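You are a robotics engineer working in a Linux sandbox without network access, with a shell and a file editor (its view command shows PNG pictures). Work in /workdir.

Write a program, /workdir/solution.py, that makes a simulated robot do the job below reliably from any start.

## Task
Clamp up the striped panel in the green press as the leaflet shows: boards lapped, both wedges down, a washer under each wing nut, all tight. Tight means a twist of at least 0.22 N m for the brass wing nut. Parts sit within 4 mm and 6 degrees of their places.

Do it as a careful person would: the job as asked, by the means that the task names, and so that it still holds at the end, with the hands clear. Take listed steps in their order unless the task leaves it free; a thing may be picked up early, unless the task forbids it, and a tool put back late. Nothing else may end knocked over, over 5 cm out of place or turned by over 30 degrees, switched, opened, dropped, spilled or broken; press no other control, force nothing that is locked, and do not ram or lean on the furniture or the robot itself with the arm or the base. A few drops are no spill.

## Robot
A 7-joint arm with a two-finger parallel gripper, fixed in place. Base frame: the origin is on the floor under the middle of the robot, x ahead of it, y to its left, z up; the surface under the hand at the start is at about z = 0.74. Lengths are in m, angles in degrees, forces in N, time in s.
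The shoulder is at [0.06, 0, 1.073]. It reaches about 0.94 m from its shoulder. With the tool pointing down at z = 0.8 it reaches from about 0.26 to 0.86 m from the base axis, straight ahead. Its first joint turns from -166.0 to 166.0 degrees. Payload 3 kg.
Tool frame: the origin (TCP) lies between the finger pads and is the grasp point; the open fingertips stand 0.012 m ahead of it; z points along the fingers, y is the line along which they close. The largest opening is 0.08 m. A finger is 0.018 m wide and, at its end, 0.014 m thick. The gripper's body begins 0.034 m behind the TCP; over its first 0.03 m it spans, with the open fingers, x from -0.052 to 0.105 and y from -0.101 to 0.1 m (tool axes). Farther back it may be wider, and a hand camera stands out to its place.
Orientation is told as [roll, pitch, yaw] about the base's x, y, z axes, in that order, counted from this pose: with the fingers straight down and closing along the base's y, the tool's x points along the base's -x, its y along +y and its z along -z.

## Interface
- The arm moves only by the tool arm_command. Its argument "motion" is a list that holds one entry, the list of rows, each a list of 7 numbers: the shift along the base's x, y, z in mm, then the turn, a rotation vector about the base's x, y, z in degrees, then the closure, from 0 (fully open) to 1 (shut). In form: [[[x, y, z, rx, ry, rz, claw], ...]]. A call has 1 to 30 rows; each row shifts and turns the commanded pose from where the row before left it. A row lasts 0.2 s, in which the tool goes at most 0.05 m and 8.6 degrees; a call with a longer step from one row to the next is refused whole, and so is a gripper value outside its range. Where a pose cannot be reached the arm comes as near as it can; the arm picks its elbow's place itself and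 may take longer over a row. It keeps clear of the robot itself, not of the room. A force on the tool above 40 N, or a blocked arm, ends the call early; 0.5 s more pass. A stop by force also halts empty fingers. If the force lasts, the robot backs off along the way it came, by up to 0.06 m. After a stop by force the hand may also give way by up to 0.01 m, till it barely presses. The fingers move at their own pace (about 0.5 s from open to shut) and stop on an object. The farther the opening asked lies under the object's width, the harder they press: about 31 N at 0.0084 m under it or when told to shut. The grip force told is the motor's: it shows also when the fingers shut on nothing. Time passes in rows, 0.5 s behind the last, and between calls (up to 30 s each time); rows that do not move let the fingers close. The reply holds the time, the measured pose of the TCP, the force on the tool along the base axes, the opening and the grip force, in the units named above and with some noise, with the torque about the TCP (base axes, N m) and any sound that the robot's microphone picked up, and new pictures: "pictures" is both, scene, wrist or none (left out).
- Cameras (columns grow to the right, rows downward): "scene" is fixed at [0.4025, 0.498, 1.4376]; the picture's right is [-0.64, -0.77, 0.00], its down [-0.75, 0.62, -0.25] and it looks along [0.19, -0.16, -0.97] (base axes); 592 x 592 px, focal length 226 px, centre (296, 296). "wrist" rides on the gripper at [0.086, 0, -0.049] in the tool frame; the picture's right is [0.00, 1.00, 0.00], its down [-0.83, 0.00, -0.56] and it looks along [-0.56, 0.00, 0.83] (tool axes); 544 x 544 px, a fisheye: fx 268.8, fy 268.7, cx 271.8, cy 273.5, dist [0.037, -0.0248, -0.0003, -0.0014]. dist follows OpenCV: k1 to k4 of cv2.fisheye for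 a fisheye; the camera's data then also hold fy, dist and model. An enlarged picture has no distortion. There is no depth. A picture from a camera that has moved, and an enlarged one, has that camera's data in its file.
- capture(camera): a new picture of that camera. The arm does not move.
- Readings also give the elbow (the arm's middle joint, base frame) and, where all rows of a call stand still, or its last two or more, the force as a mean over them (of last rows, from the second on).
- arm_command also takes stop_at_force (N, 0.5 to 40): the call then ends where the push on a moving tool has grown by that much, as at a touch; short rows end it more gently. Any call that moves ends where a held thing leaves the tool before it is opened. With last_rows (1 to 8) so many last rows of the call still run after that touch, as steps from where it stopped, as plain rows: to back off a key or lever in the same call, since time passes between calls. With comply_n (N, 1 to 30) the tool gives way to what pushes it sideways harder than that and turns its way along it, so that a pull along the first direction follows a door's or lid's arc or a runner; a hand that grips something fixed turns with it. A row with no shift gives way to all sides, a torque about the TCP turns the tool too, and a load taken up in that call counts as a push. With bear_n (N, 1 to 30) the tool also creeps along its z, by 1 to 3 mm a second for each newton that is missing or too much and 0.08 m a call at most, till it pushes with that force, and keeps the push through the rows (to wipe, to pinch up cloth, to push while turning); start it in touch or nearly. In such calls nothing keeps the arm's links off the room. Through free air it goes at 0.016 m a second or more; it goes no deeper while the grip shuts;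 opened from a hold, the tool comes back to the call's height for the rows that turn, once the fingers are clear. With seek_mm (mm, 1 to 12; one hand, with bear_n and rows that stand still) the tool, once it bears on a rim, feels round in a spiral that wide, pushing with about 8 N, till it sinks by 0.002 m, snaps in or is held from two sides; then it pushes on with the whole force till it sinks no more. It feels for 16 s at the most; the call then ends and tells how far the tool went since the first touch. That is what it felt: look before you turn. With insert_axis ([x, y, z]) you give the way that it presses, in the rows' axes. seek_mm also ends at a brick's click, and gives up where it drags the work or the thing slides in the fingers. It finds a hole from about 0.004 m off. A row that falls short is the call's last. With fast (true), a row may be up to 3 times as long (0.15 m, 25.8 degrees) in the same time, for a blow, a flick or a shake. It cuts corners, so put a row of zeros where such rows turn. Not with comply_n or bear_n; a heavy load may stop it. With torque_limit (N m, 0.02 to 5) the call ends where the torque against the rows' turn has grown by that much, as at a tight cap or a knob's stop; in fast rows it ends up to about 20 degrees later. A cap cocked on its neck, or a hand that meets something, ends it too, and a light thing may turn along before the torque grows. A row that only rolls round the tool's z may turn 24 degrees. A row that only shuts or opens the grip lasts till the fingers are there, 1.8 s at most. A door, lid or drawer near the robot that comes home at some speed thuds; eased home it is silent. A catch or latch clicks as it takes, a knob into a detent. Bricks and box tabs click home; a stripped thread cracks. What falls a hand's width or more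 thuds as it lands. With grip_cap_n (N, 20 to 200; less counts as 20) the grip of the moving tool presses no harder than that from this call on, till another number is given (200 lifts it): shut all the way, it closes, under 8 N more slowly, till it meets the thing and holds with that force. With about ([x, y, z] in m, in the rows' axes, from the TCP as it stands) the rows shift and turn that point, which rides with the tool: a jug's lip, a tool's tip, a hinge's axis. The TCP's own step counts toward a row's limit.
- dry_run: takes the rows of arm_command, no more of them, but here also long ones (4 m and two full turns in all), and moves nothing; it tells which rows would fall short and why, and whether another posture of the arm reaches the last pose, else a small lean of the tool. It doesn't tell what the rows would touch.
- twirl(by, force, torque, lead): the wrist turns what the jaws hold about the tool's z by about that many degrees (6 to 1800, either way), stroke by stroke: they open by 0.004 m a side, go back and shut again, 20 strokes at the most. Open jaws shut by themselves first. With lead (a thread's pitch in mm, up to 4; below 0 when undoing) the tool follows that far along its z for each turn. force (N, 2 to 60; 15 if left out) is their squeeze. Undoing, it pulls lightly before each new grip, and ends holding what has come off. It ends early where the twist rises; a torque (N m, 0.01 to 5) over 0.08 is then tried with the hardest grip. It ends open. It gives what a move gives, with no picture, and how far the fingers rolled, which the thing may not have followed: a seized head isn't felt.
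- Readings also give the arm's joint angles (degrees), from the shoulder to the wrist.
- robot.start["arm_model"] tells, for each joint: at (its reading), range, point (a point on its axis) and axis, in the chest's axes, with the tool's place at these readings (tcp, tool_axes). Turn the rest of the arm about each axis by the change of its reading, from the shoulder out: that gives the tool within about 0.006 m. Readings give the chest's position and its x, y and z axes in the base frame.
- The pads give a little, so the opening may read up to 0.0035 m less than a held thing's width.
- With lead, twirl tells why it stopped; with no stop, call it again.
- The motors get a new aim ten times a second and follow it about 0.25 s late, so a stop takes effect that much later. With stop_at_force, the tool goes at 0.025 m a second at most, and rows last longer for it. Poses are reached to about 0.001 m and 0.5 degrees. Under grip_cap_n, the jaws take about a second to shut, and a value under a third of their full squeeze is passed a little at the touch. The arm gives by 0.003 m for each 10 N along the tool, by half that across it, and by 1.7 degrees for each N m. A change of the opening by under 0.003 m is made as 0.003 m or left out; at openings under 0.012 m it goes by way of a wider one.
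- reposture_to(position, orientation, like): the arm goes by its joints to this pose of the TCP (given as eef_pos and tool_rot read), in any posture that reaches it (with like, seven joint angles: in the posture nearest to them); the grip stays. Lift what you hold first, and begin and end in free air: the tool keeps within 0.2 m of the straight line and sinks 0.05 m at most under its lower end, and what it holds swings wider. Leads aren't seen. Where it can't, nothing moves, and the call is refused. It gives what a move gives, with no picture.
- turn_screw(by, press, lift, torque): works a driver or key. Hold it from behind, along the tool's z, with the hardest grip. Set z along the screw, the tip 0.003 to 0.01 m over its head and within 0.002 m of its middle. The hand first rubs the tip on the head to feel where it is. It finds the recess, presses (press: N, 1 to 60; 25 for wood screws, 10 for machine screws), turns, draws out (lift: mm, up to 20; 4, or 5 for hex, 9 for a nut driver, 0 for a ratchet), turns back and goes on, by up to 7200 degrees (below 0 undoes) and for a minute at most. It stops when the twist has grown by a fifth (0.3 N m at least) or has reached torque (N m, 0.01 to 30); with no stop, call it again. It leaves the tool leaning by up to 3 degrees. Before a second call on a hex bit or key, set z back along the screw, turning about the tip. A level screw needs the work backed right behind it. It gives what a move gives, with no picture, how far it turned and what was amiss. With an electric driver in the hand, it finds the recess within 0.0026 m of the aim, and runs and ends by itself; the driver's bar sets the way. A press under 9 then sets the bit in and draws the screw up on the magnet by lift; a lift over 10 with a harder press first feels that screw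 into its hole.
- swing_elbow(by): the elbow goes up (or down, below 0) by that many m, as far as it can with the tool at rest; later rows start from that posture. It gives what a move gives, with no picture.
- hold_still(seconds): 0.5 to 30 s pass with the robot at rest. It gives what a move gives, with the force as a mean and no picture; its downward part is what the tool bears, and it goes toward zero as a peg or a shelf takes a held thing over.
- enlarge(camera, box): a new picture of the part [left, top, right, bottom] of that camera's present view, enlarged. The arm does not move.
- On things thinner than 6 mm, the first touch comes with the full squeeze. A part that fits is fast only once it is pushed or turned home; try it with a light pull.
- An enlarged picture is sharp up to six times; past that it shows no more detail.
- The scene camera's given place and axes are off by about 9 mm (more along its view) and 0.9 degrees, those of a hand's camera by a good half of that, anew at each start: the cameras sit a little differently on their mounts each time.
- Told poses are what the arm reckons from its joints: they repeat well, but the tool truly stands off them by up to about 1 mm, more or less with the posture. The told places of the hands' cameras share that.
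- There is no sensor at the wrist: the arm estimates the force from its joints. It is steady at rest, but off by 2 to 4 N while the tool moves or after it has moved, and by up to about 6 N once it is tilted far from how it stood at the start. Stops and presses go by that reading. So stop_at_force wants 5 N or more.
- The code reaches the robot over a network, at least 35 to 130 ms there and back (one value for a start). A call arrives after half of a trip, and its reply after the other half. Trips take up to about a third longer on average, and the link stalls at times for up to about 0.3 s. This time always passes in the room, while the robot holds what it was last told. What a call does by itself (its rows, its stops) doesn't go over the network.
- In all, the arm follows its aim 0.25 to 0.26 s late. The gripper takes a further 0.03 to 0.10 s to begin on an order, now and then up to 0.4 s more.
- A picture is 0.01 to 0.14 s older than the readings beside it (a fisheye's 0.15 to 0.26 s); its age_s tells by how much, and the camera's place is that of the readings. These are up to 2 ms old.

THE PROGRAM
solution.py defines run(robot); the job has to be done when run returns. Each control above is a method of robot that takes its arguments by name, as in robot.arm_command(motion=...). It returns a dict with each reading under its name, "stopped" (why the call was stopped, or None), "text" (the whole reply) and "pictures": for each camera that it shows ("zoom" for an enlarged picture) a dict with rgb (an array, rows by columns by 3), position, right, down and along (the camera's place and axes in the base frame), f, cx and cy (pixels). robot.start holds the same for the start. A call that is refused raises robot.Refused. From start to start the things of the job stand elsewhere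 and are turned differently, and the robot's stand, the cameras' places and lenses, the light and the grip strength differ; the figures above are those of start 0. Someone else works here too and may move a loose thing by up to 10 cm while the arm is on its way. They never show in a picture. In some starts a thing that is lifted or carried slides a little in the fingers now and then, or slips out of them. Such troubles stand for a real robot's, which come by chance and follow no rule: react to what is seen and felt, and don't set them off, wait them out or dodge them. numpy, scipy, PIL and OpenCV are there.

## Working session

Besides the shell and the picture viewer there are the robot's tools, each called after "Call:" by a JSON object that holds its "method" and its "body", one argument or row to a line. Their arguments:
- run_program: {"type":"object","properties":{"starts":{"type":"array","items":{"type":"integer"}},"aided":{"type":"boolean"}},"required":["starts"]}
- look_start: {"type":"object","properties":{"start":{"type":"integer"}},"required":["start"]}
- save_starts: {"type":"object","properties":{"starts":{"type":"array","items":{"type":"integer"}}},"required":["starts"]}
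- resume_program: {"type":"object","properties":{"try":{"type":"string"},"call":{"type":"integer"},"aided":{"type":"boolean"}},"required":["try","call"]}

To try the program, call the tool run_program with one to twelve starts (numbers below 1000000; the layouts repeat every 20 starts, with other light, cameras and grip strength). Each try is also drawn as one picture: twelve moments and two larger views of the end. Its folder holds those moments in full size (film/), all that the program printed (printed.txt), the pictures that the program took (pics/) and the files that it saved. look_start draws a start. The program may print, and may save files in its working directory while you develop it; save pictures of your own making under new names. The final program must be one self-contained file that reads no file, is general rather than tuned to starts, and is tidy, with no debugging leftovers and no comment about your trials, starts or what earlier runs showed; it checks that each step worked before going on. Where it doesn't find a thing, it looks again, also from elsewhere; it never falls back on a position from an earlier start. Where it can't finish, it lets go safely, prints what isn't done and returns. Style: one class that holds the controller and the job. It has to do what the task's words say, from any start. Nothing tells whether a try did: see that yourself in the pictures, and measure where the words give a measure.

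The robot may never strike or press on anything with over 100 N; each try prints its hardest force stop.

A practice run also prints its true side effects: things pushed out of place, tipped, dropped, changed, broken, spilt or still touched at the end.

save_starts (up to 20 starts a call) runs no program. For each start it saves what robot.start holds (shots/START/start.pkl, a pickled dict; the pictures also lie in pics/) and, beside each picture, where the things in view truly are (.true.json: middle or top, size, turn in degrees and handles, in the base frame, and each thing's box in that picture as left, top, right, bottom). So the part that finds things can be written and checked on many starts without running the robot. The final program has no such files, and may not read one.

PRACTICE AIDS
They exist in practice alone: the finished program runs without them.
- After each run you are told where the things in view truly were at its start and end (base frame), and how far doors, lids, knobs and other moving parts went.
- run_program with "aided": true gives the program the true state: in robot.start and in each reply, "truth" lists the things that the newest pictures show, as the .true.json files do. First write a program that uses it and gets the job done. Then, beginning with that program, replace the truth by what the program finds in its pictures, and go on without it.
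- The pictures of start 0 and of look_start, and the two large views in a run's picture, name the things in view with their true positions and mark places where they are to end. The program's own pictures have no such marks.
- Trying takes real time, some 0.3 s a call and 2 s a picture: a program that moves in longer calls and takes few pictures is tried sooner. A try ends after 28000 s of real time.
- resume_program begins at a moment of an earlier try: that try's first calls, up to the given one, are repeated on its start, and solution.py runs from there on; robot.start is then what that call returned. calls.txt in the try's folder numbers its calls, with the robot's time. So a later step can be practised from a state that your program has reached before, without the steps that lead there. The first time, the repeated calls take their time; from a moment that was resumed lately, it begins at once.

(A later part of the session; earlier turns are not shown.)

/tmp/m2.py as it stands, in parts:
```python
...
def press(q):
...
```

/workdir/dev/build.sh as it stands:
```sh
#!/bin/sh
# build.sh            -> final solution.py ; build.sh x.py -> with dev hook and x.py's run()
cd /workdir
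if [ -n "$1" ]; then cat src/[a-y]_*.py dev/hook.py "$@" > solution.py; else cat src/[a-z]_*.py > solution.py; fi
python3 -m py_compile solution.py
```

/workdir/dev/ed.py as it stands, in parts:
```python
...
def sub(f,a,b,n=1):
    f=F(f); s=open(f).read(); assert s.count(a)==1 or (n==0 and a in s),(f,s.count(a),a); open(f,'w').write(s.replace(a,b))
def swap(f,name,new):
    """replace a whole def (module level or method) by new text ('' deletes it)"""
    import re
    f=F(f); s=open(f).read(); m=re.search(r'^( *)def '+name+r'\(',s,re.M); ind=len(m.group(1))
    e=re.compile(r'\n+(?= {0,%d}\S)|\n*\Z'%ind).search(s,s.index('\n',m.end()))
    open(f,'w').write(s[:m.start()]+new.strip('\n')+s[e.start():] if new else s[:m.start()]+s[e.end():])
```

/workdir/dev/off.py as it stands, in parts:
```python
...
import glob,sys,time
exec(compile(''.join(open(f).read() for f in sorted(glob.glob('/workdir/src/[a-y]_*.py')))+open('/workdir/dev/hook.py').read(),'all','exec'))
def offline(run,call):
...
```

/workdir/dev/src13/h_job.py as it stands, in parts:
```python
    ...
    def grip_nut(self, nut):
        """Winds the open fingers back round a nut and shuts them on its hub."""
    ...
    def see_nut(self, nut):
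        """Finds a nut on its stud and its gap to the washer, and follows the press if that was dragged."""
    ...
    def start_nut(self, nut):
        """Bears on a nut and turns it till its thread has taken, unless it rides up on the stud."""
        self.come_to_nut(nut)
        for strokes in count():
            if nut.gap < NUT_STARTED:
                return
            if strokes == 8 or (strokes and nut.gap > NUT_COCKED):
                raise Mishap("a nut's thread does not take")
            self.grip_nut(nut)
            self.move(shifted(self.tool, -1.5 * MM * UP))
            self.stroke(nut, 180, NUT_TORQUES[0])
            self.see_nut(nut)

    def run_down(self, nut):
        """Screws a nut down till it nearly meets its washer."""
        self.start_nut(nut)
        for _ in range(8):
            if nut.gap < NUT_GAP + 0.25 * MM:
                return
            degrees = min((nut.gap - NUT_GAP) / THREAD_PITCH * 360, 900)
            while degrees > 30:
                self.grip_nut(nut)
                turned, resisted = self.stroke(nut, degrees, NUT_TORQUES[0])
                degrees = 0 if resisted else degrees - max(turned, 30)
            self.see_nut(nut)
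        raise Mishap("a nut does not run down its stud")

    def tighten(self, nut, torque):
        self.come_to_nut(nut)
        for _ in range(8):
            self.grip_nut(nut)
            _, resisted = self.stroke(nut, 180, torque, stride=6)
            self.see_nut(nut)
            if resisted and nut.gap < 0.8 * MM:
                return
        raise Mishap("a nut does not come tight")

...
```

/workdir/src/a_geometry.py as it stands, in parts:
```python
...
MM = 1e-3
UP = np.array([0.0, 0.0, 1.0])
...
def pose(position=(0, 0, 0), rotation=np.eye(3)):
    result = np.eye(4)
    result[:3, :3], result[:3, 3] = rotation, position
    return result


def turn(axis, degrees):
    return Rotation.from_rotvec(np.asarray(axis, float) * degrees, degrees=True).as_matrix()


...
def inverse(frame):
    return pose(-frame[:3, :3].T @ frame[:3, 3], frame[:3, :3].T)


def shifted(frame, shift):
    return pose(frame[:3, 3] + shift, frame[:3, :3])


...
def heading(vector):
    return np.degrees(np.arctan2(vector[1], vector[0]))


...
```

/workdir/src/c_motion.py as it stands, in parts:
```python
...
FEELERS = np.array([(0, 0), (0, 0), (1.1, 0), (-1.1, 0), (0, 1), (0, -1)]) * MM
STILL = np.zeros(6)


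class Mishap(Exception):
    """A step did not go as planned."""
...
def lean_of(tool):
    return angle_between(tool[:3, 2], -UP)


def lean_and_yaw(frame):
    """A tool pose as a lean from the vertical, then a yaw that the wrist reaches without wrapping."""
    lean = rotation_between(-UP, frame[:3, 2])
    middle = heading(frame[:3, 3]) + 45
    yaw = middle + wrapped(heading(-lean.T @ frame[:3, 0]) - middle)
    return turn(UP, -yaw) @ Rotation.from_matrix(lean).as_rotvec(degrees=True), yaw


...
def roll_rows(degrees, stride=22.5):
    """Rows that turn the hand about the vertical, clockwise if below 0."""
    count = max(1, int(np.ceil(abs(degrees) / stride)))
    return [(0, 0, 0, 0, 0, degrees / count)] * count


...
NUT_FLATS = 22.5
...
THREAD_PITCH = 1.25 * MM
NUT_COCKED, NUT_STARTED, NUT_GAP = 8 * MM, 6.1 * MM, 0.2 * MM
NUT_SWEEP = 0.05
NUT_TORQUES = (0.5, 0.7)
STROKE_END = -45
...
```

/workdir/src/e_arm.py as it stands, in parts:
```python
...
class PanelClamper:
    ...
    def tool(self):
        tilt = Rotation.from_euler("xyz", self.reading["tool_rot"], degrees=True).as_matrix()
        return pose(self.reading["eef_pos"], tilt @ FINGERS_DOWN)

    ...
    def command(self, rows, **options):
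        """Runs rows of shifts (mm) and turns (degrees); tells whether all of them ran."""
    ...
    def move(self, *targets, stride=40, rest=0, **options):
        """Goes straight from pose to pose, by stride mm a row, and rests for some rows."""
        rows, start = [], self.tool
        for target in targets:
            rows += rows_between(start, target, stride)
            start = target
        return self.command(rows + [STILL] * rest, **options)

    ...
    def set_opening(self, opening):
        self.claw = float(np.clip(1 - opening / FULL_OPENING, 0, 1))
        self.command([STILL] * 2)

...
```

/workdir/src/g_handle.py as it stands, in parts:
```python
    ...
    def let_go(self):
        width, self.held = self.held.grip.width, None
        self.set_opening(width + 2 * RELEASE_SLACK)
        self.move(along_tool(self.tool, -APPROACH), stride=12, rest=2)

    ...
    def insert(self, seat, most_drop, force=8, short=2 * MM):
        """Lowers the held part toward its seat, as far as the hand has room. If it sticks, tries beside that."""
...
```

```bash
cd /workdir && cat src/f_stock.py; cat dev/hook.py; cat dev/full.py; cat dev/smoke.py; cat /tmp/r179h.py /tmp/j.py
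```

```text
    # ------------------------------------------------------------ taking stock

    @property
    def fixed(self):
        return [self.press, *self.placed]

    @property
    def mats(self):
        return [part for part in self.furniture if part.kind == "mat"]

    @property
    def leaflets(self):
        return [part for part in self.furniture if part.kind == "leaflet"]

    def on_press(self, part):
        return height_under(part.pose[:3, 3], [self.press]) > MAT_Z

    def locate_leaflet(self):
        near = self.bench @ pose((0, 0.2, 0), turn(UP, 90))
        span = apply(near, block((-70, 150), (-330, 330), (0, 260)) * MM)
        view, = self.look_round(near[:3, 3], span, heading(near[:3, 0]), [(-0.3, 0, 0.44)], (-10, -20))
        self.furniture += filter(None, [find_leaflet(view, near)])

    def survey(self, frame, height):
        """Three pictures from high above a stretch of the bench."""
        centre = frame[:3, 3]
        offsets = [(-0.08, 0, height + 0.03), (-0.11, 0.15, height), (-0.11, -0.15, height)]
        rim = centre + lathe([(280, 0)]) * MM
        views = self.look_round(centre, rim, heading(centre), offsets, (10, 0, -10, -20))
        self.lift_elbow()
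        return views

    def examine(self, name, rough, levels):
        """Looks closely at a patch; the part of that family which lies there, or None."""
        group, centre = FAMILIES[name], rough[:3, 3]
        half, yaw = max(length for length, _ in group.sizes) / 2, heading(centre)
        if half > 50:
            yaw += wrapped(heading(rough[:3, 0]) - yaw, 180)
        back = 0.09 + 1.3 * half * MM
        offsets = [(-back, 0.085, 0.165), (-0.7 * half * MM, 0, 0.19 + 0.3 * half * MM), (-back, -0.085, 0.165)]
        span = apply(rough, block((-half - 20, half + 20), (-35, 35), (-15, 25)) * MM)
        views = self.look_round(centre, span, yaw, offsets)
        others = self.fixed + self.loose
        for view in views:
            mark_foreground(view, group.material, centre, others)
            ignore_edges(view, self.fixed)
        floors = height_under(apply(rough, lattice((min(half + 10, 60), 20, 0), 20)), self.mats + self.fixed)
        levels = np.r_[levels, floors, [WASHER_BAR_Z] * (name == "washer")]
        part = identify(group, rough, np.unique(levels.round(3)), views, others)
        solids = [thing("press without studs", self.press.pose), *self.placed, *self.loose]
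        if (min(part.support, part.end_support + 0.15) < group.least_support or lowest(part) < BENCH_Z - 5 * MM
                or any(gap_between(part, other) < -4 * MM or encloses(other, part.pose[:3, 3]) for other in solids)):
            return None
        part.walnut = name == "board" and is_walnut(part, views)
        return self.tell_board(part, views, others) if name == "board" else part

    def tell_board(self, board, views, others):
        """Tells which of the boards of its wood this one is, and which way round it lies."""
        variants = [thing("lapped board", board.pose @ pose(rotation=spin)) for spin in spins(UP, (0, 180))]
        for variant in variants:
            fit(variant, views, others, reach=3)
        lapped, kind, notched = best_supported(variants), "lapped board", np.inf
        if board.walnut and not any(part.walnut for part in self.placed):
            notched = self.weigh_ends(lapped, views, others, sides=[-1])
            kind = kind if notched > 0 else "first board"
        elif not board.walnut and has_plain_top(lapped, views, others):
            kind = "last board"
            if self.weigh_ends(lapped, views, others, sides=[-1, 1]) < 0:
                lapped.pose = lapped.pose @ pose(rotation=turn(UP, 180))
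        board = thing(kind, lapped.pose, walnut=board.walnut, notched=notched)
        fit(board, views, others, reach=2)
        return board

    def compare_walnut_boards(self):
        """Of three walnut boards, the one that looks least notched is the edge board."""
        boards = sorted((part for part in self.loose if part.walnut), key=lambda board: board.notched)
        kinds = [kind for kind, walnut in PANEL if walnut]
        if len(boards) == len(kinds):
            for board, kind in zip(boards, kinds):
                board.kind, board.shape = kind, SHAPES[kind]

    def weigh_ends(self, board, views, others, sides):
        """The evidence for an overhang on a board's -x side; looks at its ends till that is clear."""
        def weigh(view):
            return sum(-side * overhang_evidence(board, view, others, side) for side in sides)

        evidence = sum(map(weigh, views))
        outward = board.pose[:3, 1] * np.sign(board.pose[:2, 1] @ board.pose[:2, 3])
        for ahead, left in ((outward, 0), (-outward, 0.04), (-outward, -0.04)):
            if abs(evidence) < 1.1:
                end = board.pose[:3, 3] - 0.08 * ahead
                with suppress(OutOfReach):
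                    view, = self.look_round(end, end + lattice((20, 20, 0), 20), heading(ahead), [(-0.12, left, 0.165)])
                    evidence += weigh(view)
        return evidence

    def add_part(self, name, rough, levels=()):
        """Adds the part at a patch to the loose ones; tells whether one lies there."""
        count = len(self.loose)
        with suppress(OutOfReach):
            self.loose += filter(None, [self.examine(name, rough, levels)])
        return len(self.loose) > count

    def missing(self, name):
        group = FAMILIES[name]
        return group.count - sum(part.kind in group.kinds for part in self.loose + self.placed)

    def follow_mat(self, frame, views):
        """Finds a mat. If it has been moved, the parts that lay on it have to be found anew."""
        for view in views:
            mark_foreground(view, "wood", frame[:3, 3], self.fixed)
        seen = find_mat(views, frame)
        mat = next((mat for mat in self.mats if distance(mat, seen) < 0.3), None)
        if mat is None:
            self.furniture.append(seen)
        elif np.linalg.norm(apply(seen.pose - mat.pose, mat.shape.points), axis=1).max() > 0.01:
            self.loose = [part for part in self.loose if height_under(part.pose[:3, 3], [mat]) == BENCH_Z]
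            change = seen.pose @ inverse(mat.pose)
            for part in [mat, *(part for part in self.furniture if part.kind == "washer bar"
                                and distance(part, mat) < 0.25)]:
                part.pose = change @ part.pose

    def forget_moved(self, frame, views):
        """Forgets the loose parts round a frame that the views no longer show in their places."""
        for part in list(self.loose):
            if np.linalg.norm((part.pose - frame)[:3, 3]) < 0.28 and not self.on_press(part):
                seen, others = thing(part.kind, part.pose), [other for other in self.loose if other is not part]
                fit(seen, views, self.fixed + others, reach=3, doubt=STAYED)
                if min(seen.support, seen.end_support) < 0.38:
                    self.loose = others

    def take_stock(self, wanted=None, places=MAT_PLACES, height=0.34):
        """Finds the loose parts that are not yet known, from above these places beside the press.

        Patches that came to nothing before are only tried again for the wanted family.
        """
        frames = [self.bench @ pose((right, -0.03, MAT_Z - BENCH_Z)) for right in places]
        surveys = [(frame, self.survey(frame, height)) for frame in frames]
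        for frame, views in surveys * (places == MAT_PLACES):
            self.follow_mat(frame, views)
            self.forget_moved(frame, views)
        for name, group in FAMILIES.items():
            found = []
            for frame, views in surveys * (self.missing(name) > 0):
                for view in views:
                    mark_foreground(view, group.material, frame[:3, 3], self.fixed + self.loose + self.leaflets)
                found += patches(views, frame[:3, 3], 0.3, BENCH_Z + group.height * MM, group.sizes)
            tries = 6 if name == wanted else 4
            for patch in sorted(found, key=lambda patch: -self.promise(name, patch)):
                if tries and self.missing(name) > 0 and self.promise(name, patch) > (-1 if name == wanted else 0):
                    if not self.add_part(name, patch.pose):
                        self.false_patches.append((name, patch))
                        tries -= 1
        self.compare_walnut_boards()
        self.stock_is_fresh = True

    def promise(self, name, patch):
        """How likely a patch is to be a part of that family which is not yet known."""
        right, away, _ = apply(inverse(self.bench), patch.pose[:3, 3])
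        front = BENCH_FRONT + (0.012 if name in ("caul", "board") else -0.015)
        if (abs(right) > BENCH_HALF_LENGTH - 0.03 or not front < away < 0.3
                or any(distance(part, patch) < 0.02 for part in self.loose)):
            return -np.inf
        corner = SHAPES["mat"].points.max(0)[:2]
        off_mats = min(np.linalg.norm(np.maximum(np.abs(inverse(mat.pose) @ patch.pose)[:2, 3] - corner, 0))
                       for mat in self.mats)
        in_vain = sum(old_name == name and distance(old, patch) < 0.015 for old_name, old in self.false_patches)
        return patch.score - min(2.5 * off_mats, 0.4) - 0.6 * np.sqrt(in_vain)

    def parts_for(self, place):
        """The loose parts that would fit a place. Where none is known, looks again, also from elsewhere."""
        name = family_of(place.kind)
        for round_number, (places, height) in enumerate([*SEARCH_ROUNDS, (None, None)]):
            parts = [part for part in self.loose if (part.kind, part.walnut) == (place.kind, place.walnut)]
            if parts or places is None:
                return parts
            if round_number or self.missing(name) <= 0:
                self.loose = [part for part in self.loose if family_of(part.kind) != name]
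            self.take_stock(name, places, height)
            for right in places * (round_number > 0):
                if self.missing(name) > 0:
                    self.seek_stray(name, apply(self.bench, (right, 0, 0)))

    def seek_stray(self, name, place):
        """Seeks a part that may have fallen onto the press or onto other parts; tells whether it was found."""
        centre = np.array([*place[:2], BENCH_Z + 0.046])
        offsets = [(-0.11, 0.1, 0.21), (-0.04, 0, 0.25), (-0.11, -0.1, 0.21)]
        views = self.look_round(centre, centre + lathe([(160, 0)]) * MM, heading(centre), offsets)
        supports = self.mats + self.fixed + self.loose
        for view in views:
            ignore_edges(view, supports + self.leaflets)
        return any(self.add_part(name, lengthwise(guess), lowest(guess) + np.array([-4, 0, 4]) * MM)
                   for guess in strays(FAMILIES[name], centre, views, supports)[:3])

    def find_again(self, part, stayed):
        """Takes stock to find a part; one that has probably stayed is first sought where it was last known."""
        name, place = family_of(part.kind), part.pose[:3, 3]
        rough = pose((*place[:2], height_under(place, self.mats + self.fixed) + 0.01),
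                     turn(UP, heading(long_axis(part))))
        if not (stayed and (self.add_part(name, rough) or self.seek_stray(name, place))):
            self.take_stock(name)
            if not stayed and self.missing(name) > 0:
                self.seek_stray(name, place)


import pickle as _pk, time as _tm, os as _os, traceback as _tb
cv2.setNumThreads(1); import warnings; warnings.filterwarnings('ignore','Gimbal')
np.set_printoptions(precision=2,suppress=True,linewidth=170)
LIMIT=[8000]; LOG=[]; NOTES=[]; CALLS=[0]; KEYS={'stopped','text','time_s','eef_pos','tool_rot','force','ft_torque','gripper_width','gripper_force','joint angles','elbow','chest position','chest axes','pictures'}
def desc(T): return f"{T[:3,3]*1e3} {Rotation.from_matrix(T[:3,:3]).as_euler('xyz',degrees=True).round(1)}"
class Counting:
    def __init__(s,r): s._r=r
    def __getattr__(s,n):
        a=getattr(s._r,n)
        if n in('start','Refused'): return a
        def f(**k):
            if _tm.time()-T0>LIMIT[0]: raise RuntimeError('watchdog')
            CALLS[0]+=1; r=a(**k)
            if r.get('stopped'): print('   [%d] %s stopped: %s'%(CALLS[0],n,r['stopped'][:70]),r.get('eef_pos'),r.get('force'),r.get('ft_torque'),r.get('gripper_width'))
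            X={k:r[k] for k in set(r)-KEYS if not any(w in k for w in('mean force','hardest press','stops so far','joints allow','times; it has','taken','stopped in row'))}
            if X: print('   [%d] extra:'%CALLS[0],str(X)[:230])
            return r
        return f
def _wrap(name,after=None,before=None):
    old=getattr(PanelClamper,name)
    def f(self,*a,**k):
        t=_tm.process_time(); b=before(self,*a,**k) if before else None
        r=old(self,*a,**k)
        try: after and after(self,r,b,_tm.process_time()-t,*a,**k)
        except Exception as e: print('hook',name,repr(e))
        return r
    setattr(PanelClamper,name,f)
def _lk(self,v,b,t,*a,**k):
    LOG.append(SimpleNamespace(**{k:x for k,x in vars(v).items() if k in('f','centre','tool','camera','opening')},jpg=cv2.imencode('.jpg',v.rgb[...,::-1],[1,94])[1],tag=getattr(self,'tag',''),call=CALLS[0],parts=[]))
_wrap('look',_lk)
def _mark(*parts): LOG[-1].parts+=[(p.kind,p.pose.copy()) for p in parts]
def _tag(t):
    def f(self,*a,**k): self.tag=t if isinstance(t,str) else t(self,*a,**k)
    return f
def P(self,T): return desc(inverse(self.press.pose)@T)
_N={}
_identify=identify
def identify(group,rough,levels,views,others):
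    p=_identify(group,rough,levels,views,others); _N.clear(); _N.update(rough=rough,levels=levels,others=[(o.kind,o.pose) for o in others],part=p); return p
_fit=fit; FITS=[]
def fit(part,*a,**k):
    r=_fit(part,*a,**k); FITS.append(part); del FITS[:-20]; return r
def _ex(self,r,b,t,name,rough,*a):
    n=dict(_N); p=n.pop('part'); p=r or p; p.walnut=getattr(p,'walnut',False); NOTES.append(dict(n,name=name,tag=self.tag,kind=p.kind,pose=p.pose,support=p.support,walnut=p.walnut))
    print(f'[{CALLS[0]}]',self.tag,p.kind,'W' if p.walnut else '',P(self,p.pose),'sup %.2f'%p.support,np.array([x.merit for x in FITS[-8::2]]) if hasattr(p,'merit') else '','cpu %.1f'%t,'' if r else 'REJECTED')
_wrap('examine',_ex,_tag(lambda s,name,*a:f'{name}{len(NOTES)}'))
_wrap('seek_stray',None,_tag(lambda s,*a:f'stray{CALLS[0]}'))
_strays=strays; STRAYS=[]
def strays(g,c,V,K):
    t=_tm.process_time(); r=_strays(g,c,V,K); STRAYS.append(dict(kind=g.kinds[0],centre=c,call=CALLS[0],known=[(k.kind,k.pose.copy()) for k in K])); print(f'[{CALLS[0]}] strays',g.kinds[0],len(r),'cpu %.0f'%(_tm.process_time()-t)); return r
_wrap('survey',None,_tag(lambda s,*a:f'survey{CALLS[0]}'))
_wrap('find_press',lambda s,*a:print('press',desc(s.press.pose),'%.2f'%s.press.support),_tag('press'))
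_wrap('find_press_again',None,_tag('press2'))
_wrap('locate_leaflet',lambda s,*a:print('leaflet',[(P(s,f.pose),round(f.support,2)) for f in s.furniture[3:]]),_tag('leaflet'))
def _sa(self,r,b,t,part): _mark(part); print(f'  [{CALLS[0]}] again',(part.pose-b)[:3,3]*1e3,'rot %.1f'%np.degrees(Rotation.from_matrix(part.pose[:3,:3]@b[:3,:3].T).magnitude()),'sup %.2f'%part.support)
def _sab(self,part): self.tag='again'; return part.pose.copy()
_wrap('see_again',_sa,_sab)
def _ih(self,r,b,t):
    p=self.held; _mark(p); LOG[-1].expected=b; self.tag='hover'; d=p.in_hand@p.grip.pose; print(f'  [{CALLS[0]}] in hand',d[:3,3]*1e3,Rotation.from_matrix(d[:3,:3]).as_rotvec(degrees=True),'sup',np.array([x.support for x in FITS[-6:]]),'open %.1f'%(self.opening*1e3),'SLID' if p.taken_as is not b else '')
def _ihb(s): s.tag='hand'; return s.held.taken_as
_wrap('hover',None,_tag('hover'))
_wrap('see_in_hand',_ih,_ihb)
def _dr(self,r,b,t,view,*a,**k):
    q=view.tool[:3,3]; LOG[-1].parts.append(('press',self.press.pose)); print('     press moved',(apply(inverse(b),q)-apply(inverse(self.press.pose),q))[:2]*1e3,'sup %.2f'%FITS[-1].support)
_wrap('follow_press',_dr,lambda s,*a,**k:s.press.pose.copy())
def _sp(self,r,b,t,part,goal,*a,**k): _mark(part); print(f'  [{CALLS[0]}] placed',part.kind,P(self,part.pose),'sup %.2f'%part.support,'' if r else 'NOT OK')
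_wrap('see_placed',_sp,_tag('placed'))
def _pl(self,r,b,t,part,*a,**k): print('  plan',part.kind,P(self,part.pose),'none' if r is None else f'grip {desc(r.grip.pose)} slack {r.slack*1e3:.1f} drop {r.drop*1e3:.1f} risk {r.risk:.1f} cost {r.cost:.1f} to {P(self,r.goal)}','cpu %.1f'%t)
_wrap('plan',_pl)
for _n in('push','sweep'): _wrap('plan_'+_n,lambda s,r,b,t,p,n=_n: print('  '+n,p[0].kind,P(s,(r.part if r else p[0]).pose),'none' if r is None else f'to {P(s,r.goal)} from {P(s,r.start)}','cpu %.1f'%t))
_now=nut_over_washer
def nut_over_washer(nut,level,view):
    a,w=_now(nut,level,view)
    if LOG: _mark(a,w); print(f'    [{CALLS[0]}] nut gap %.2f'%(((a.pose-w.pose)[2,3]-NUT_OVER_WASHER)*1e3),'yaw off %.0f'%wrapped(heading(a.pose[:3,0])-heading(nut.pose[:3,0]),180),'sup %.2f %.2f'%(a.support,w.support),'off',view.tool[:2,:2].T@(a.pose-nut.pose)[:2,3]*1e3,'tool off',view.tool[:2,:2].T@(view.tool-nut.pose)[:2,3]*1e3)
    return a,w
_wrap('see_nut',None,_tag('nut'))
def _st(t): return lambda s,r,*a,**k: print(f'    [{CALLS[0]}] {t}',r if isinstance(r,(bool,np.bool_)) else '',P(s,s.tool),np.array(s.reading['force']),'Tz %.2f'%s.reading['ft_torque'][2],'open %.1f'%(s.opening*1e3))
for _n in('insert','close_panel'): _wrap(_n,_st(_n))
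_wrap('stroke',lambda s,r,b,t,nut,deg,tq,**k: (k or r[1]) and print(f'    [{CALLS[0]}] stroke {r[0]:.0f} {r[1]} limit {tq} Tz open',s.reading['ft_torque'][2]))
_wrap('press_wedge',lambda s,r,b,t,w: print('  wedge',r,desc(w.seat)))
_wrap('persist',lambda s,r,b,t,what,*a,**k: checkpoint(s,what))
_wrap('get_ready',lambda s,r,*a,**k: checkpoint(s,'stock '+str({n:s.missing(n) for n in FAMILIES if s.missing(n)})))
def _slim(x):
    if isinstance(x,list): return [_slim(y) for y in x]
    if isinstance(x,SimpleNamespace) and hasattr(x,'kind'): return SimpleNamespace(**{k:v for k,v in vars(x).items() if k not in('shape','rivals')})
    return x
def _fat(x):
    if isinstance(x,list): return [_fat(y) for y in x]
    if isinstance(x,SimpleNamespace) and hasattr(x,'kind'): x.kind=x.kind.replace('bars','bar'); x.shape=SHAPES[x.kind]; x.number=next(NUMBERS)
    return x
T0=_tm.time()
def checkpoint(s,name=''):
    d={k:_slim(v) for k,v in vars(s).items() if k not in('robot','reading') and not callable(v)}; d['lens']={k:v for k,v in s.lens.items() if k!='rgb'}
    d['reading']={k:v for k,v in s.reading.items() if k!='pictures'}
    _pk.dump(d,open(f'ck_{CALLS[0]}.pkl','wb')); print(f'== call {CALLS[0]} t={s.reading["time_s"]:.0f} cpu={_tm.process_time():.0f} real={_tm.time()-T0:.0f}',name)
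def restore(robot,run,call,at=None):
    s=PanelClamper.__new__(PanelClamper)
    for k,v in _pk.load(open(f'/workdir/runs/{run}/ck_{call}.pkl','rb')).items(): setattr(s,k,_fat(v))
    for k,v in dict(spots_tried=[],stock_is_fresh=False).items(): setattr(s,k,getattr(s,k,v))
    s.robot=Counting(robot); CALLS[0]=at or call
    if 'eef_pos' in robot.start: s.reading=robot.start
    return s
def save(s=None,**more):
    if s is not None and s.press: more.update(press=s.press.pose,mount=s.mount,furniture=[(f.kind,f.pose) for f in s.furniture])
    _pk.dump(dict(views=LOG,notes=NOTES,strays=STRAYS,**more),open('log.pkl','wb'))
def quietly(s,job):
    import contextlib
    with open('out.txt','w',buffering=1) as out, contextlib.redirect_stdout(out):
        try: job()
        except Exception: print(_tb.format_exc().strip())
        finally: checkpoint(s,'end'); save(s)
    L=open('out.txt').read().splitlines(); print('failed tries',sum(l.startswith('A try') for l in L),'|',L[-2][:150],'|',L[-1])
def run(robot):
    s=PanelClamper(Counting(robot)); quietly(s,s.work)
def run(robot):
    s=PanelClamper(Counting(robot)); LIMIT[0]=520; quietly(s,s.work)
def run(robot):
    s=restore(robot,'050_start179',1136,1183); s.claw=1.0
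    def tell(t):
        print(t,P(s,s.tool),np.array(s.reading['force']),np.array(s.reading['ft_torque']),'open %.1f'%(s.opening*1e3),s.reading.get('sound',''))
    def pic(t):
        tell(t); s.tag=t; s.look(apply(s.tool,block((-22,22),(-22,22),(-8,30))*MM))
    def dz(mm,t): s.command([(0,0,mm,0,0,0),STILL]); tell(t)
    LIMIT[0]=4000; quietly(s,lambda:job(s,tell,pic,dz))
def job(s,tell,pic,dz):
    tell('in'); dz(-(5-s.reading['force'][2])*.3,'borne')
    s.command(roll_rows(-180,22.5),torque_limit=.5); pic('turned')
    dz(1.5,'up1.5'); dz(1.2,'up2.7'); dz(1.2,'up3.9'); dz(1.2,'up5.1'); pic('pulled'); dz(-3.6,'back')
    s.set_opening(.05); pic('open50')
```

```bash
cd /workdir && cat /tmp/ni.py; python3 /tmp/ni.py | wc; python3 /tmp/ni.py | head -8; cat dev/ed.py; cat dev/fails.sh; ls runs | sed 's/_start.*//' | uniq | tail -5
```

```text
import re,glob,sys,numpy as np
R=[]
for r in sorted(sum((glob.glob(f'/workdir/runs/{g}_*') for g in sys.argv[1:]),[])):
    L=open(r+'/out.txt').read().splitlines(); ih=None
    for i,l in enumerate(L):
        if 'in hand' in l: ih=l
        if '] insert' in l:
            nx=[m for m in L[i+1:i+4] if 'nut gap' in m]
            if not nx: continue
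            f=lambda s:[float(x) for x in re.findall(r'-?\d+\.\d*',s)]
            a=f(l); h=f(ih); g=f(nx[0]); g2=[f(m)[0] for m in L[i+1:i+9] if 'nut gap' in m][:4]
            R.append((r[-12:],re.search(r'\[(\d+)\]',l)[1],a[2],a[8],a[9],a[10],g[0],g[1],np.hypot(a[6],a[7]),h[0],h[2],h[4],'stop' if 'stopped' in L[i-1] else '',g2))
for x in R:
    if x[6]>7.3 or x[2]>73.3 or x[7]<.5 or abs(x[4])>.25: print(*[('%.2f'%v if isinstance(v,float) else v) for v in x])
A=np.array([x[2:12] for x in R],float); print(len(A)); np.set_printoptions(precision=2,suppress=True,linewidth=150)
print('z Fz Tz open gap sup Fxy ihx ihz pitch'); print(np.percentile(A,[0,5,25,50,75,95,100],axis=0))
      2      11      41
0
z Fz Tz open gap sup Fxy ihx ihz pitch
import glob
def F(k): return glob.glob(f'/workdir/src/{k}_*.py')[0] if len(k)==1 else k
def sub(f,a,b,n=1):
    f=F(f); s=open(f).read(); assert s.count(a)==1 or (n==0 and a in s),(f,s.count(a),a); open(f,'w').write(s.replace(a,b))
def swap(f,name,new):
    """replace a whole def (module level or method) by new text ('' deletes it)"""
    import re
    f=F(f); s=open(f).read(); m=re.search(r'^( *)def '+name+r'\(',s,re.M); ind=len(m.group(1))
    e=re.compile(r'\n+(?= {0,%d}\S)|\n*\Z'%ind).search(s,s.index('\n',m.end()))
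    open(f,'w').write(s[:m.start()]+new.strip('\n')+s[e.start():] if new else s[:m.start()]+s[e.end():])
#!/bin/sh
for d in /workdir/runs/$1*; do echo "## $(basename $d)"; awk '{if(match($0,/\[[0-9]+\]/))c=substr($0,RSTART,RLENGTH)} /^A try|^Stopped|Error|stock \{.+\}/{sub("A try with the ","");sub(" failed","");sub(/; the commanded.*/,"");sub(/Not done.*/,"");sub(/the arm was stopped on its way: stopped in/,"way"); print c,substr($0,1,90)}' $d/out.txt | awk '{k=$0; sub(/^[^ ]* /,"",k); if(k==p)printf " %s",$1; else printf "%s%s",(NR>1?"\n":""),$0; p=k} END{if(NR)print ""}'; done
048
049
050
051
052Traceback (most recent call last):
  File "/tmp/ni.py", line 16, in <module>
    print('z Fz Tz open gap sup Fxy ihx ihz pitch'); print(np.percentile(A,[0,5,25,50,75,95,100],axis=0))
                                                           ~~~~~~~~~~~~~^^^^^^^^^^^^^^^^^^^^^^^^^^^^^^^^
    return _quantile_unchecked(
        a, q, axis, out, overwrite_input, method, keepdims, weights)
    return _ureduce(a,
                    func=_quantile_ureduce_func,
    ...<5 lines>...
                    overwrite_input=overwrite_input,
                    method=method)
    r = func(a, **kwargs)
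    result = _quantile(arr,
                       quantiles=q,
    ...<2 lines>...
                       out=out,
                       weights=wgt)
    slices_having_nans = np.isnan(arr[-1, ...])
                                  ~~~^^^^^^^^^
IndexError: index -1 is out of bounds for axis 0 with size 0
Traceback (most recent call last):
  File "/tmp/ni.py", line 16, in <module>
    print('z Fz Tz open gap sup Fxy ihx ihz pitch'); print(np.percentile(A,[0,5,25,50,75,95,100],axis=0))
                                                           ~~~~~~~~~~~~~^^^^^^^^^^^^^^^^^^^^^^^^^^^^^^^^
IndexError: index -1 is out of bounds for axis 0 with size 0
```

```bash
cd /workdir && sed -i 's/if x\[6\]>7.3 or x\[2\]>73.3 or x\[7\]<.5 or abs(x\[4\])>.25/if x[12] or x[3]<-3 or x[6]>7.5/' /tmp/ni.py && python3 /tmp/ni.py 037 039 043 050 2>&1 | cut -c1-150 | tail -40
```

```text
050_start166 754 74.86 -0.90 0.25 18.10 6.44 0.76 1.84 -0.16 0.90 -0.12 stop [6.44, 5.96, 2.83, -0.12]
050_start166 833 73.50 0.30 0.21 17.20 7.07 0.74 2.92 0.02 0.04 -0.40 stop [7.07, 6.48, 5.78, 2.62]
050_start167 718 73.52 0.40 -0.01 18.00 5.72 0.67 2.06 -0.15 0.01 0.27 stop [5.72, 2.68, 0.08]
050_start167 793 73.27 -4.00 0.12 17.20 6.11 0.77 2.62 0.21 -0.09 0.26 stop [6.11, 5.44, 2.15, 0.43]
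050_start167 868 73.40 1.90 -0.04 18.00 6.92 0.74 1.87 0.99 -0.32 1.37 stop [6.92, 6.95, 7.08, 6.63]
050_start167 972 73.45 0.50 0.01 17.20 6.66 0.70 2.04 -0.12 0.40 0.74 stop [6.66, 5.99, 2.83, -0.08]
050_start170 780 73.82 0.50 0.17 17.00 5.50 0.76 1.97 0.56 0.99 0.15 stop [5.5, 2.47, 0.31]
050_start170 849 73.64 2.00 0.18 17.00 6.64 0.75 0.63 0.85 0.37 0.05 stop [6.64, 5.91, 2.8, 0.2]
050_start170 930 73.66 1.50 0.19 17.00 5.96 0.72 1.58 -0.43 0.77 -0.09 stop [5.96, 2.82, 0.74, -0.35]
050_start173 767 73.39 2.30 -0.04 18.30 6.42 0.66 0.61 0.51 -0.27 -0.22 stop [6.42, 6.02, 2.64, 0.32]
050_start173 852 73.82 2.90 -0.04 17.20 6.11 0.77 0.10 -0.61 0.76 0.11 stop [6.11, 5.54, 2.34, -0.05]
050_start173 987 74.03 2.30 -0.07 17.20 6.75 0.74 0.78 -0.73 0.46 0.02 stop [6.75, 6.17, 5.55, 2.25]
050_start173 1135 73.16 3.40 -0.09 17.20 6.54 0.70 0.57 -0.13 -0.12 -0.69 stop [6.54, 5.94, 2.61, 0.04]
050_start174 906 72.93 3.40 0.10 17.80 6.71 0.75 1.93 0.25 -1.35 1.39 stop [6.71, 6.55, 6.87, 6.2]
050_start174 1011 73.31 2.70 0.02 16.80 5.94 0.82 2.11 -0.52 -0.27 -0.25 stop [5.94, 2.8, 0.88, 0.18]
050_start174 1102 74.34 3.20 0.17 16.80 6.72 0.78 0.41 0.67 0.44 -0.32 stop [6.72, 6.18, 5.6, 2.49]
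050_start174 1215 73.42 3.50 0.01 16.80 6.94 0.75 2.34 -0.26 0.04 0.73 stop [6.94, 6.23, 5.58, 2.45]
050_start175 617 73.35 2.20 -0.13 18.10 6.23 0.76 1.36 0.05 0.02 0.25 stop [6.23, 5.56, 2.52, 0.23]
050_start175 701 73.28 2.90 -0.15 18.10 6.59 0.78 3.51 -0.16 -0.19 -0.00 stop [6.59, 6.07, 2.78, 0.2]
050_start175 783 74.01 0.90 -0.11 16.90 7.17 0.76 3.94 0.37 -0.23 0.35 stop [7.17, 6.6, 5.88, 2.77]
050_start175 866 73.85 3.90 0.06 16.90 6.98 0.73 3.44 0.88 -0.44 -0.05 stop [6.98, 6.27, 5.68, 2.51]
050_start176 670 73.28 1.40 0.38 18.00 6.33 0.65 2.15 0.87 0.14 0.21 stop [6.33, 5.54, 2.32, 0.18]
050_start176 768 73.81 -2.50 0.32 16.90 5.57 0.78 3.05 1.37 0.27 0.75 stop [5.57, 2.58, 0.25]
050_start176 844 73.77 -0.30 0.37 16.90 6.76 0.75 2.56 0.35 0.36 0.29 stop [6.76, 6.21, 5.63, 2.53]
050_start176 985 73.70 1.60 0.30 16.90 6.29 0.70 1.53 -0.35 0.35 -0.07 stop [6.29, 5.72, 2.59, 0.01]
050_start178 636 73.01 -0.60 -0.09 16.90 6.27 0.79 0.41 0.17 0.08 -0.02 stop [6.27, 5.53, 2.38, -0.02]
050_start178 719 73.66 -2.60 0.10 18.00 6.04 0.69 1.55 -0.76 0.84 -0.39 stop [6.04, 2.9, -0.04]
050_start179 899 73.28 0.20 0.16 18.40 5.93 0.75 0.85 0.27 -0.25 0.38 stop [5.93, 2.88, 0.65, -0.31]
050_start179 987 73.95 -0.60 0.27 17.30 6.13 0.79 2.53 0.43 0.41 -0.51 stop [6.13, 5.53, 2.44, 0.24]
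050_start179 1070 74.06 0.60 0.24 17.30 6.90 0.77 2.91 -0.01 0.55 0.18 stop [6.9, 6.21, 5.62, 2.41]
050_start179 1183 73.43 -8.50 0.36 17.30 9.08 0.29 1.33 -1.24 0.03 0.50 stop [9.08]
166
z Fz Tz open gap sup Fxy ihx ihz pitch
[[71.97 -8.5  -0.28 16.6  -0.49  0.29  0.1  -1.56 -1.35 -1.28]
 [72.8  -2.6  -0.13 16.73  5.82  0.58  0.41 -0.89 -0.58 -0.51]
 [73.13 -0.1  -0.02 16.9   6.17  0.69  0.96 -0.33 -0.19 -0.14]
 [73.42  1.05  0.07 17.    6.49  0.74  1.58 -0.06  0.08  0.1 ]
 [73.82  2.08  0.15 17.88  6.71  0.76  2.19  0.39  0.38  0.38]
 [74.88  3.58  0.29 18.2   7.02  0.81  3.49  0.87  0.94  0.83]
 [77.27  5.3   0.38 18.4   9.08  0.83  5.78  1.51  3.6   1.39]]
```

```bash
cd /workdir && cat > /tmp/e.py <<'EOF'
exec(open('/workdir/dev/ed.py').read())
swap('h','stroke','''
    def twist(self, nut, degrees, torque, stride=22.5):
        """Screws the gripped nut on; tells how far it went and whether a torque ended that."""
        start = lean_and_yaw(self.tool)[1]
        degrees = min(degrees, start - heading(self.tool[:3, 3]) - STROKE_END)
        self.command(roll_rows(-degrees, stride), torque_limit=torque)
        resisted, yaw = "torque" in (self.reading["stopped"] or ""), lean_and_yaw(self.tool)[1]
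        nut.pose = pose(nut.pose[:3, 3] - UP * THREAD_PITCH * (start - yaw) / 360, turn(UP, yaw + NUT_FLATS))
        nut.seat = inverse(self.press.pose) @ nut.pose
        return start - yaw, resisted

    def stroke(self, nut, degrees, torque, stride=22.5, push=0.0):
        """Grips a nut, twists it with the hand pushed down by so much, and lets go of it."""
        self.grip_nut(nut)
        if push:
            self.move(shifted(self.tool, -push * UP))
        outcome = self.twist(nut, degrees, torque, stride)
        self.set_opening(NUT_SWEEP)
        return outcome
''')
swap('h','put_nut','''
    def bear_down(self):
        """The hand gives way after a touch. If it now pulls at what it holds, lowers it till it bears lightly."""
        force = self.reading["force"][2]
        if force < -2:
            self.command([(0, 0, (force - 5) * ARM_GIVE / MM, 0, 0, 0), STILL])

    def put_nut(self, seat, most_drop):
        """Sets the held nut on its stud and, unless it has slid in the fingers, gives it half a turn."""
        nut = self.held
        self.insert(shifted(seat, -1.5 * MM * UP), most_drop, short=3.5 * MM)
        self.bear_down()
        nut.pose = self.press.pose @ seat
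        centred = lean_of(self.tool) < 1.4 and np.linalg.norm(nut.in_hand[:2, 3]) < 2 * MM and self.holds_hub
        if centred:
            self.twist(nut, 180, NUT_TORQUES[0])
        if (self.tool @ nut.in_hand - self.press.pose @ seat)[2, 3] > NUT_ON_TIP:
            raise Mishap("a nut does not go over the tip of its stud")
        if centred:
            self.held = None
            self.set_opening(NUT_SWEEP)
        else:
            self.let_go()
        self.see_nut(nut)
        return nut
''')
sub('h','''            self.grip_nut(nut)
            self.move(shifted(self.tool, -1.5 * MM * UP))
            self.stroke(nut, 180, NUT_TORQUES[0])
''','''            self.stroke(nut, 180, NUT_TORQUES[0], push=1.5 * MM)
''')
sub('h','''                self.grip_nut(nut)
                turned, resisted''','''                turned, resisted''')
sub('h','''            self.grip_nut(nut)
            _, resisted''','''            _, resisted''')
sub('c','''NUT_COCKED, NUT_STARTED, NUT_GAP = 8 * MM, 6.1 * MM, 0.2 * MM
''','''NUT_ON_TIP = 2.4 * MM
NUT_COCKED, NUT_STARTED, NUT_GAP = 8 * MM, 6.1 * MM, 0.2 * MM
''')
sub('c','''STILL = np.zeros(6)
''','''ARM_GIVE = 0.3 * MM
STILL = np.zeros(6)
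''')
sub('/workdir/dev/hook.py',"(k or r[1])","('stride' in k or r[1])")
EOF
python3 /tmp/e.py && sh dev/build.sh dev/smoke.py; cat dev/lies.py; cat dev/why.py
```

```text
import sys; A=sys.argv[1:]; sys.argv=sys.argv[:1]
exec(open('/workdir/dev/plans.py').read())
from multiprocessing import Pool
kind,N=A[0],int(A[1]); kind={'board':'lapped board','first':'first board','last':'last board'}.get(kind,kind); step={'wedge':9,'nut':19,'washer':13,'lapped board':5,'first board':2,'last board':7,'caul':11}[kind]
def state(run):
    cks=sorted(int(f.split('_')[-1][:-4]) for f in glob.glob(f'/workdir/runs/{run}/ck_*'))
    for c in cks:
        s=offline(run,c)
        if len(s.placed)==step: return s
RUNS=['037_start%d'%k for k in(103,104,105,106,108,112,114,115,116,117)]
def one(i):
    g=np.random.default_rng(i); s=state(RUNS[i%10])
    BARS=os.environ.get('BARS'); bars=[b for b in s.furniture if b.kind=='washer bar']
    if BARS: s.loose=[p for p in s.loose if p.kind!=kind]
    else: s.loose=[p for p in s.loose if p.kind!=kind or (p.walnut and kind=='lapped board')]
    for _ in range(200):
        x,y=g.choice([-1,1])*g.uniform(160,float(os.environ.get('XMAX',235))),g.uniform(-130,130)
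        if BARS: x,y=apply(inverse(s.press.pose),bars[g.integers(len(bars))].pose[:3,3])[:2]*1e3+g.uniform(-30,30,2)
        base={'wedge':turn((0,1,0),90)@turn(UP,90*g.integers(4)),'washer':np.eye(3),'nut':turn((1,0,0),120*g.integers(2))}.get(kind,turn(UP,90*(kind=='caul')))
        yaw=turn(UP,g.uniform(0,360) if step in(9,13,19) or i%3==0 else g.normal(0,6)+180*g.integers(2)); obs=[thing(o.kind,shifted(o.pose,UP*.002)) for o in bars]+[o for o in s.obstacles() if o.kind not in('wall','wall lamp')]
        def drop(a,b):
            R=s.press.pose[:3,:3]@yaw@turn((0,1,0),a)@turn((1,0,0),b)@base; lo,hi=0,.04
            f=lambda h:resting(kind,apply(s.press.pose,(x*MM,y*MM,0)),R,BENCH_Z+h)
            ok=lambda h:all(gap_between(f(h),o,.001)>=0 for o in obs)
            if ok(0): return f(0)
            for _ in range(7):
                m=(lo+hi)/2
                lo,hi=(lo,m) if ok(m) else (m,hi)
            return f(hi)
        a=b=0; p=drop(0,0)
        for u in (5,1.2)[:1+(step not in(9,13,19))]:
          for _ in range(8):
            q,da,db=min(((drop(a+da,b+db),da,db) for da,db in((5,0),(-5,0),(0,u),(0,-u))+((5,u),(5,-u),(-5,u),(-5,-u))*(u<5)),key=lambda t:t[0].pose[2,3])
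            if q.pose[2,3]>p.pose[2,3]-1e-5: break
            p,a,b=q,a+da,b+db
        if p.pose[2,3]<BENCH_Z+(.022 if step in(9,13,19) else .035) and lowest(p)<MAT_Z+.001: break
    p.walnut=kind=='first board'; s.loose.append(p); d=P(s,p.pose); t=time.process_time()
    if len(A)>2: tally(s,p); print(d,[(m.kind,P(s,m.pose)) for m in s.loose+s.mats if m is not p and gap_between(m,p,.04)<.04]); print(sum(bool(s.pick_option(p,p.pose,g)) for g in GRIPS[kind]))
    r=play(s,step+1,step)
    if len(A)>2: s.loose+=[p]*(p not in s.loose); tally(s,p); print([(m.kind,P(s,m.pose)) for m in s.loose if m.kind=="caul"],sum(bool(s.pick_option(p,p.pose,g)) for g in GRIPS[kind]))
    return i,(a,b),d,r,time.process_time()-t
if __name__=='__main__':
  with Pool(2) as pool: R=pool.map(one,list(map(int,A[2:])) or range(N))
  for r in R:
    if ':' in r[3] or r[3].count('[')>2: print(*r)
  print(collections.Counter((r[3].count('[c'),r[3].count('[p'),':' in r[3]) for r in R),max(r[4] for r in R))
exec(open('/workdir/dev/off.py').read())
import collections
def why(s,part,grip,tool=None,extra=4*MM):
    tool=part.pose@grip.pose if tool is None else tool
    lean=angle_between(tool[:3,2],-UP)
    if lean>60: return 'lean'
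    for h in hand_parts(tool,grip.width+extra,'body'):
        if lowest(h)<BENCH_Z+.0005: return h.kind+'/bench'
        for o in s.obstacles(without=part):
            if gap_between(h,o,.006)<.0005: return h.kind+'/'+o.kind
    if not s.reaches(tool): return 'reach' if s.joints_for(tool) is None else 'reach2'
    return 'ok'
def near(s,kind,x,y):
    L=s.loose+([s.wanted] if s.wanted else [])
    return min((p for p in L if kind in p.kind),key=lambda p:np.linalg.norm(apply(inverse(s.press.pose),p.pose[:3,3])[:2]*1e3-(x,y)))
def tally(s,p):
    print(p.kind,P(s,p.pose),'r %.3f'%np.linalg.norm(p.pose[:2,3]-(.06,0)))
    for ex in (1,0): print('  exact' if ex else '  other',dict(collections.Counter(why(s,p,g) for g in GRIPS[p.kind] if g.exact==ex)))
def last(run): return max(int(f.split('_')[-1][:-4]) for f in glob.glob(f'/workdir/runs/{run}/ck_*'))
def before(run,call): return offline(run,max(c for c in (int(f.split('_')[-1][:-4]) for f in glob.glob(f'/workdir/runs/{run}/ck_*')) if c<=call))
def loadviews(run,want):
    D=_pk.load(open(f'/workdir/runs/{run}/log.pkl','rb')); V=[]
    for v in filter(want,D['views']):
        w=make_view(dict(rgb=cv2.imdecode(v.jpg,1)[...,::-1].copy(),f=v.f,cx=v.centre[0]+.5,cy=v.centre[1]+.5),v.tool,inverse(v.tool)@v.camera,v.opening); w.tag=v.tag; w.parts=[thing(*p) for p in v.parts]; w.call=v.call; V.append(w)
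    return V
```

Call:
{"method": "run_program", "body": {
  "starts": [143]
}}

```text
start 143: the program ran to its end; ended at 351 s after 219 calls; force stops 0; side effects: none; picture: runs/053_start143/film.png
truly, at the start (base frame, m): walnut edge board middle [0.525, 0.332, 0.755], turned -87.0 degrees; pale lapped board middle [0.505, 0.557, 0.754], turned 97.0 degrees; walnut lapped board middle [0.286, 0.435, 0.755], turned 15.0 degrees; pale lapped board middle [0.521, 0.396, 0.755], turned -87.0 degrees; walnut lapped board middle [0.517, 0.46, 0.755], turned -87.0 degrees; pale edge board middle [0.389, 0.456, 0.755], turned 3.0 degrees; beech wedge middle [0.397, 0.329, 0.774], turned -87.0 degrees; beech wedge middle [0.358, 0.316, 0.774], turned 115.0 degrees; oak caul middle [0.5, -0.11, 0.756], turned 4.0 degrees; thick washer middle [0.534, -0.314, 0.758], turned -86.0 degrees; oak caul middle [0.503, -0.158, 0.756], turned 4.0 degrees; thick washer middle [0.574, -0.311, 0.758], turned -86.0 degrees; oak caul middle [0.507, -0.205, 0.756], turned 4.0 degrees; thick washer middle [0.613, -0.308, 0.758], turned -86.0 degrees; oak caul middle [0.51, -0.253, 0.756], turned 4.0 degrees; thick washer middle [0.653, -0.305, 0.758], turned -86.0 degrees
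truly, at the end (base frame, m): walnut edge board middle [0.525, 0.332, 0.755], turned -87.0 degrees; pale lapped board middle [0.505, 0.557, 0.754], turned 97.0 degrees; walnut lapped board middle [0.286, 0.435, 0.755], turned 15.0 degrees; pale lapped board middle [0.521, 0.396, 0.755], turned -87.0 degrees; walnut lapped board middle [0.517, 0.46, 0.755], turned -87.0 degrees; pale edge board middle [0.389, 0.456, 0.755], turned 3.0 degrees; beech wedge middle [0.397, 0.329, 0.774], turned -87.0 degrees; beech wedge middle [0.358, 0.316, 0.774], turned 115.0 degrees; oak caul middle [0.5, -0.11, 0.756], turned 4.0 degrees; oak caul middle [0.534, 0.123, 0.768], turned 96.0 degrees; oak caul middle [0.507, -0.205, 0.756], turned 4.0 degrees; oak caul middle [0.421, 0.112, 0.768], turned 96.0 degrees; lapped parts board middle [0.443, 0.424, 0.744], turned -87.0 degrees; panel press middle [0.478, 0.118, 0.781], turned -84.0 degrees; clamped panel leaflet middle [0.789, 0.117, 0.873], turned -83.0 degrees
failed tries 0 | RuntimeError: watchdog | == call 219 t=351 cpu=53 real=520 end
```

```bash
cd /workdir && ls runs/053_start143 runs/053_start143/pics | head -30; sed -n '1,3p;100,104p' runs/053_start143/calls.txt | cut -c1-400; ls runs/050_start179/pics | wc -l; df -h /workdir | tail -1
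```

```text
runs/053_start143:
calls.txt
ck_160.pkl
ck_186.pkl
ck_206.pkl
ck_219.pkl
film
film.png
log.pkl
out.txt
pics
printed.txt
solution.py

runs/053_start143/pics:
000_scene.json
000_scene.png
000_wrist.json
000_wrist.png
002_zoom.json
002_zoom.png
003_wrist.json
003_wrist.png
006_zoom.json
006_zoom.png
008_zoom.json
008_zoom.png
011_zoom.json
011_zoom.png
013_zoom.json
1 3.0 s arm_command
2 3.1 s enlarge
3 3.2 s capture
100 159.9 s arm_command
101 160.0 s enlarge
102 162.0 s arm_command
103 162.1 s enlarge
104 164.2 s arm_command
670
/dev/vda        252G   15G   67G  18% /
```

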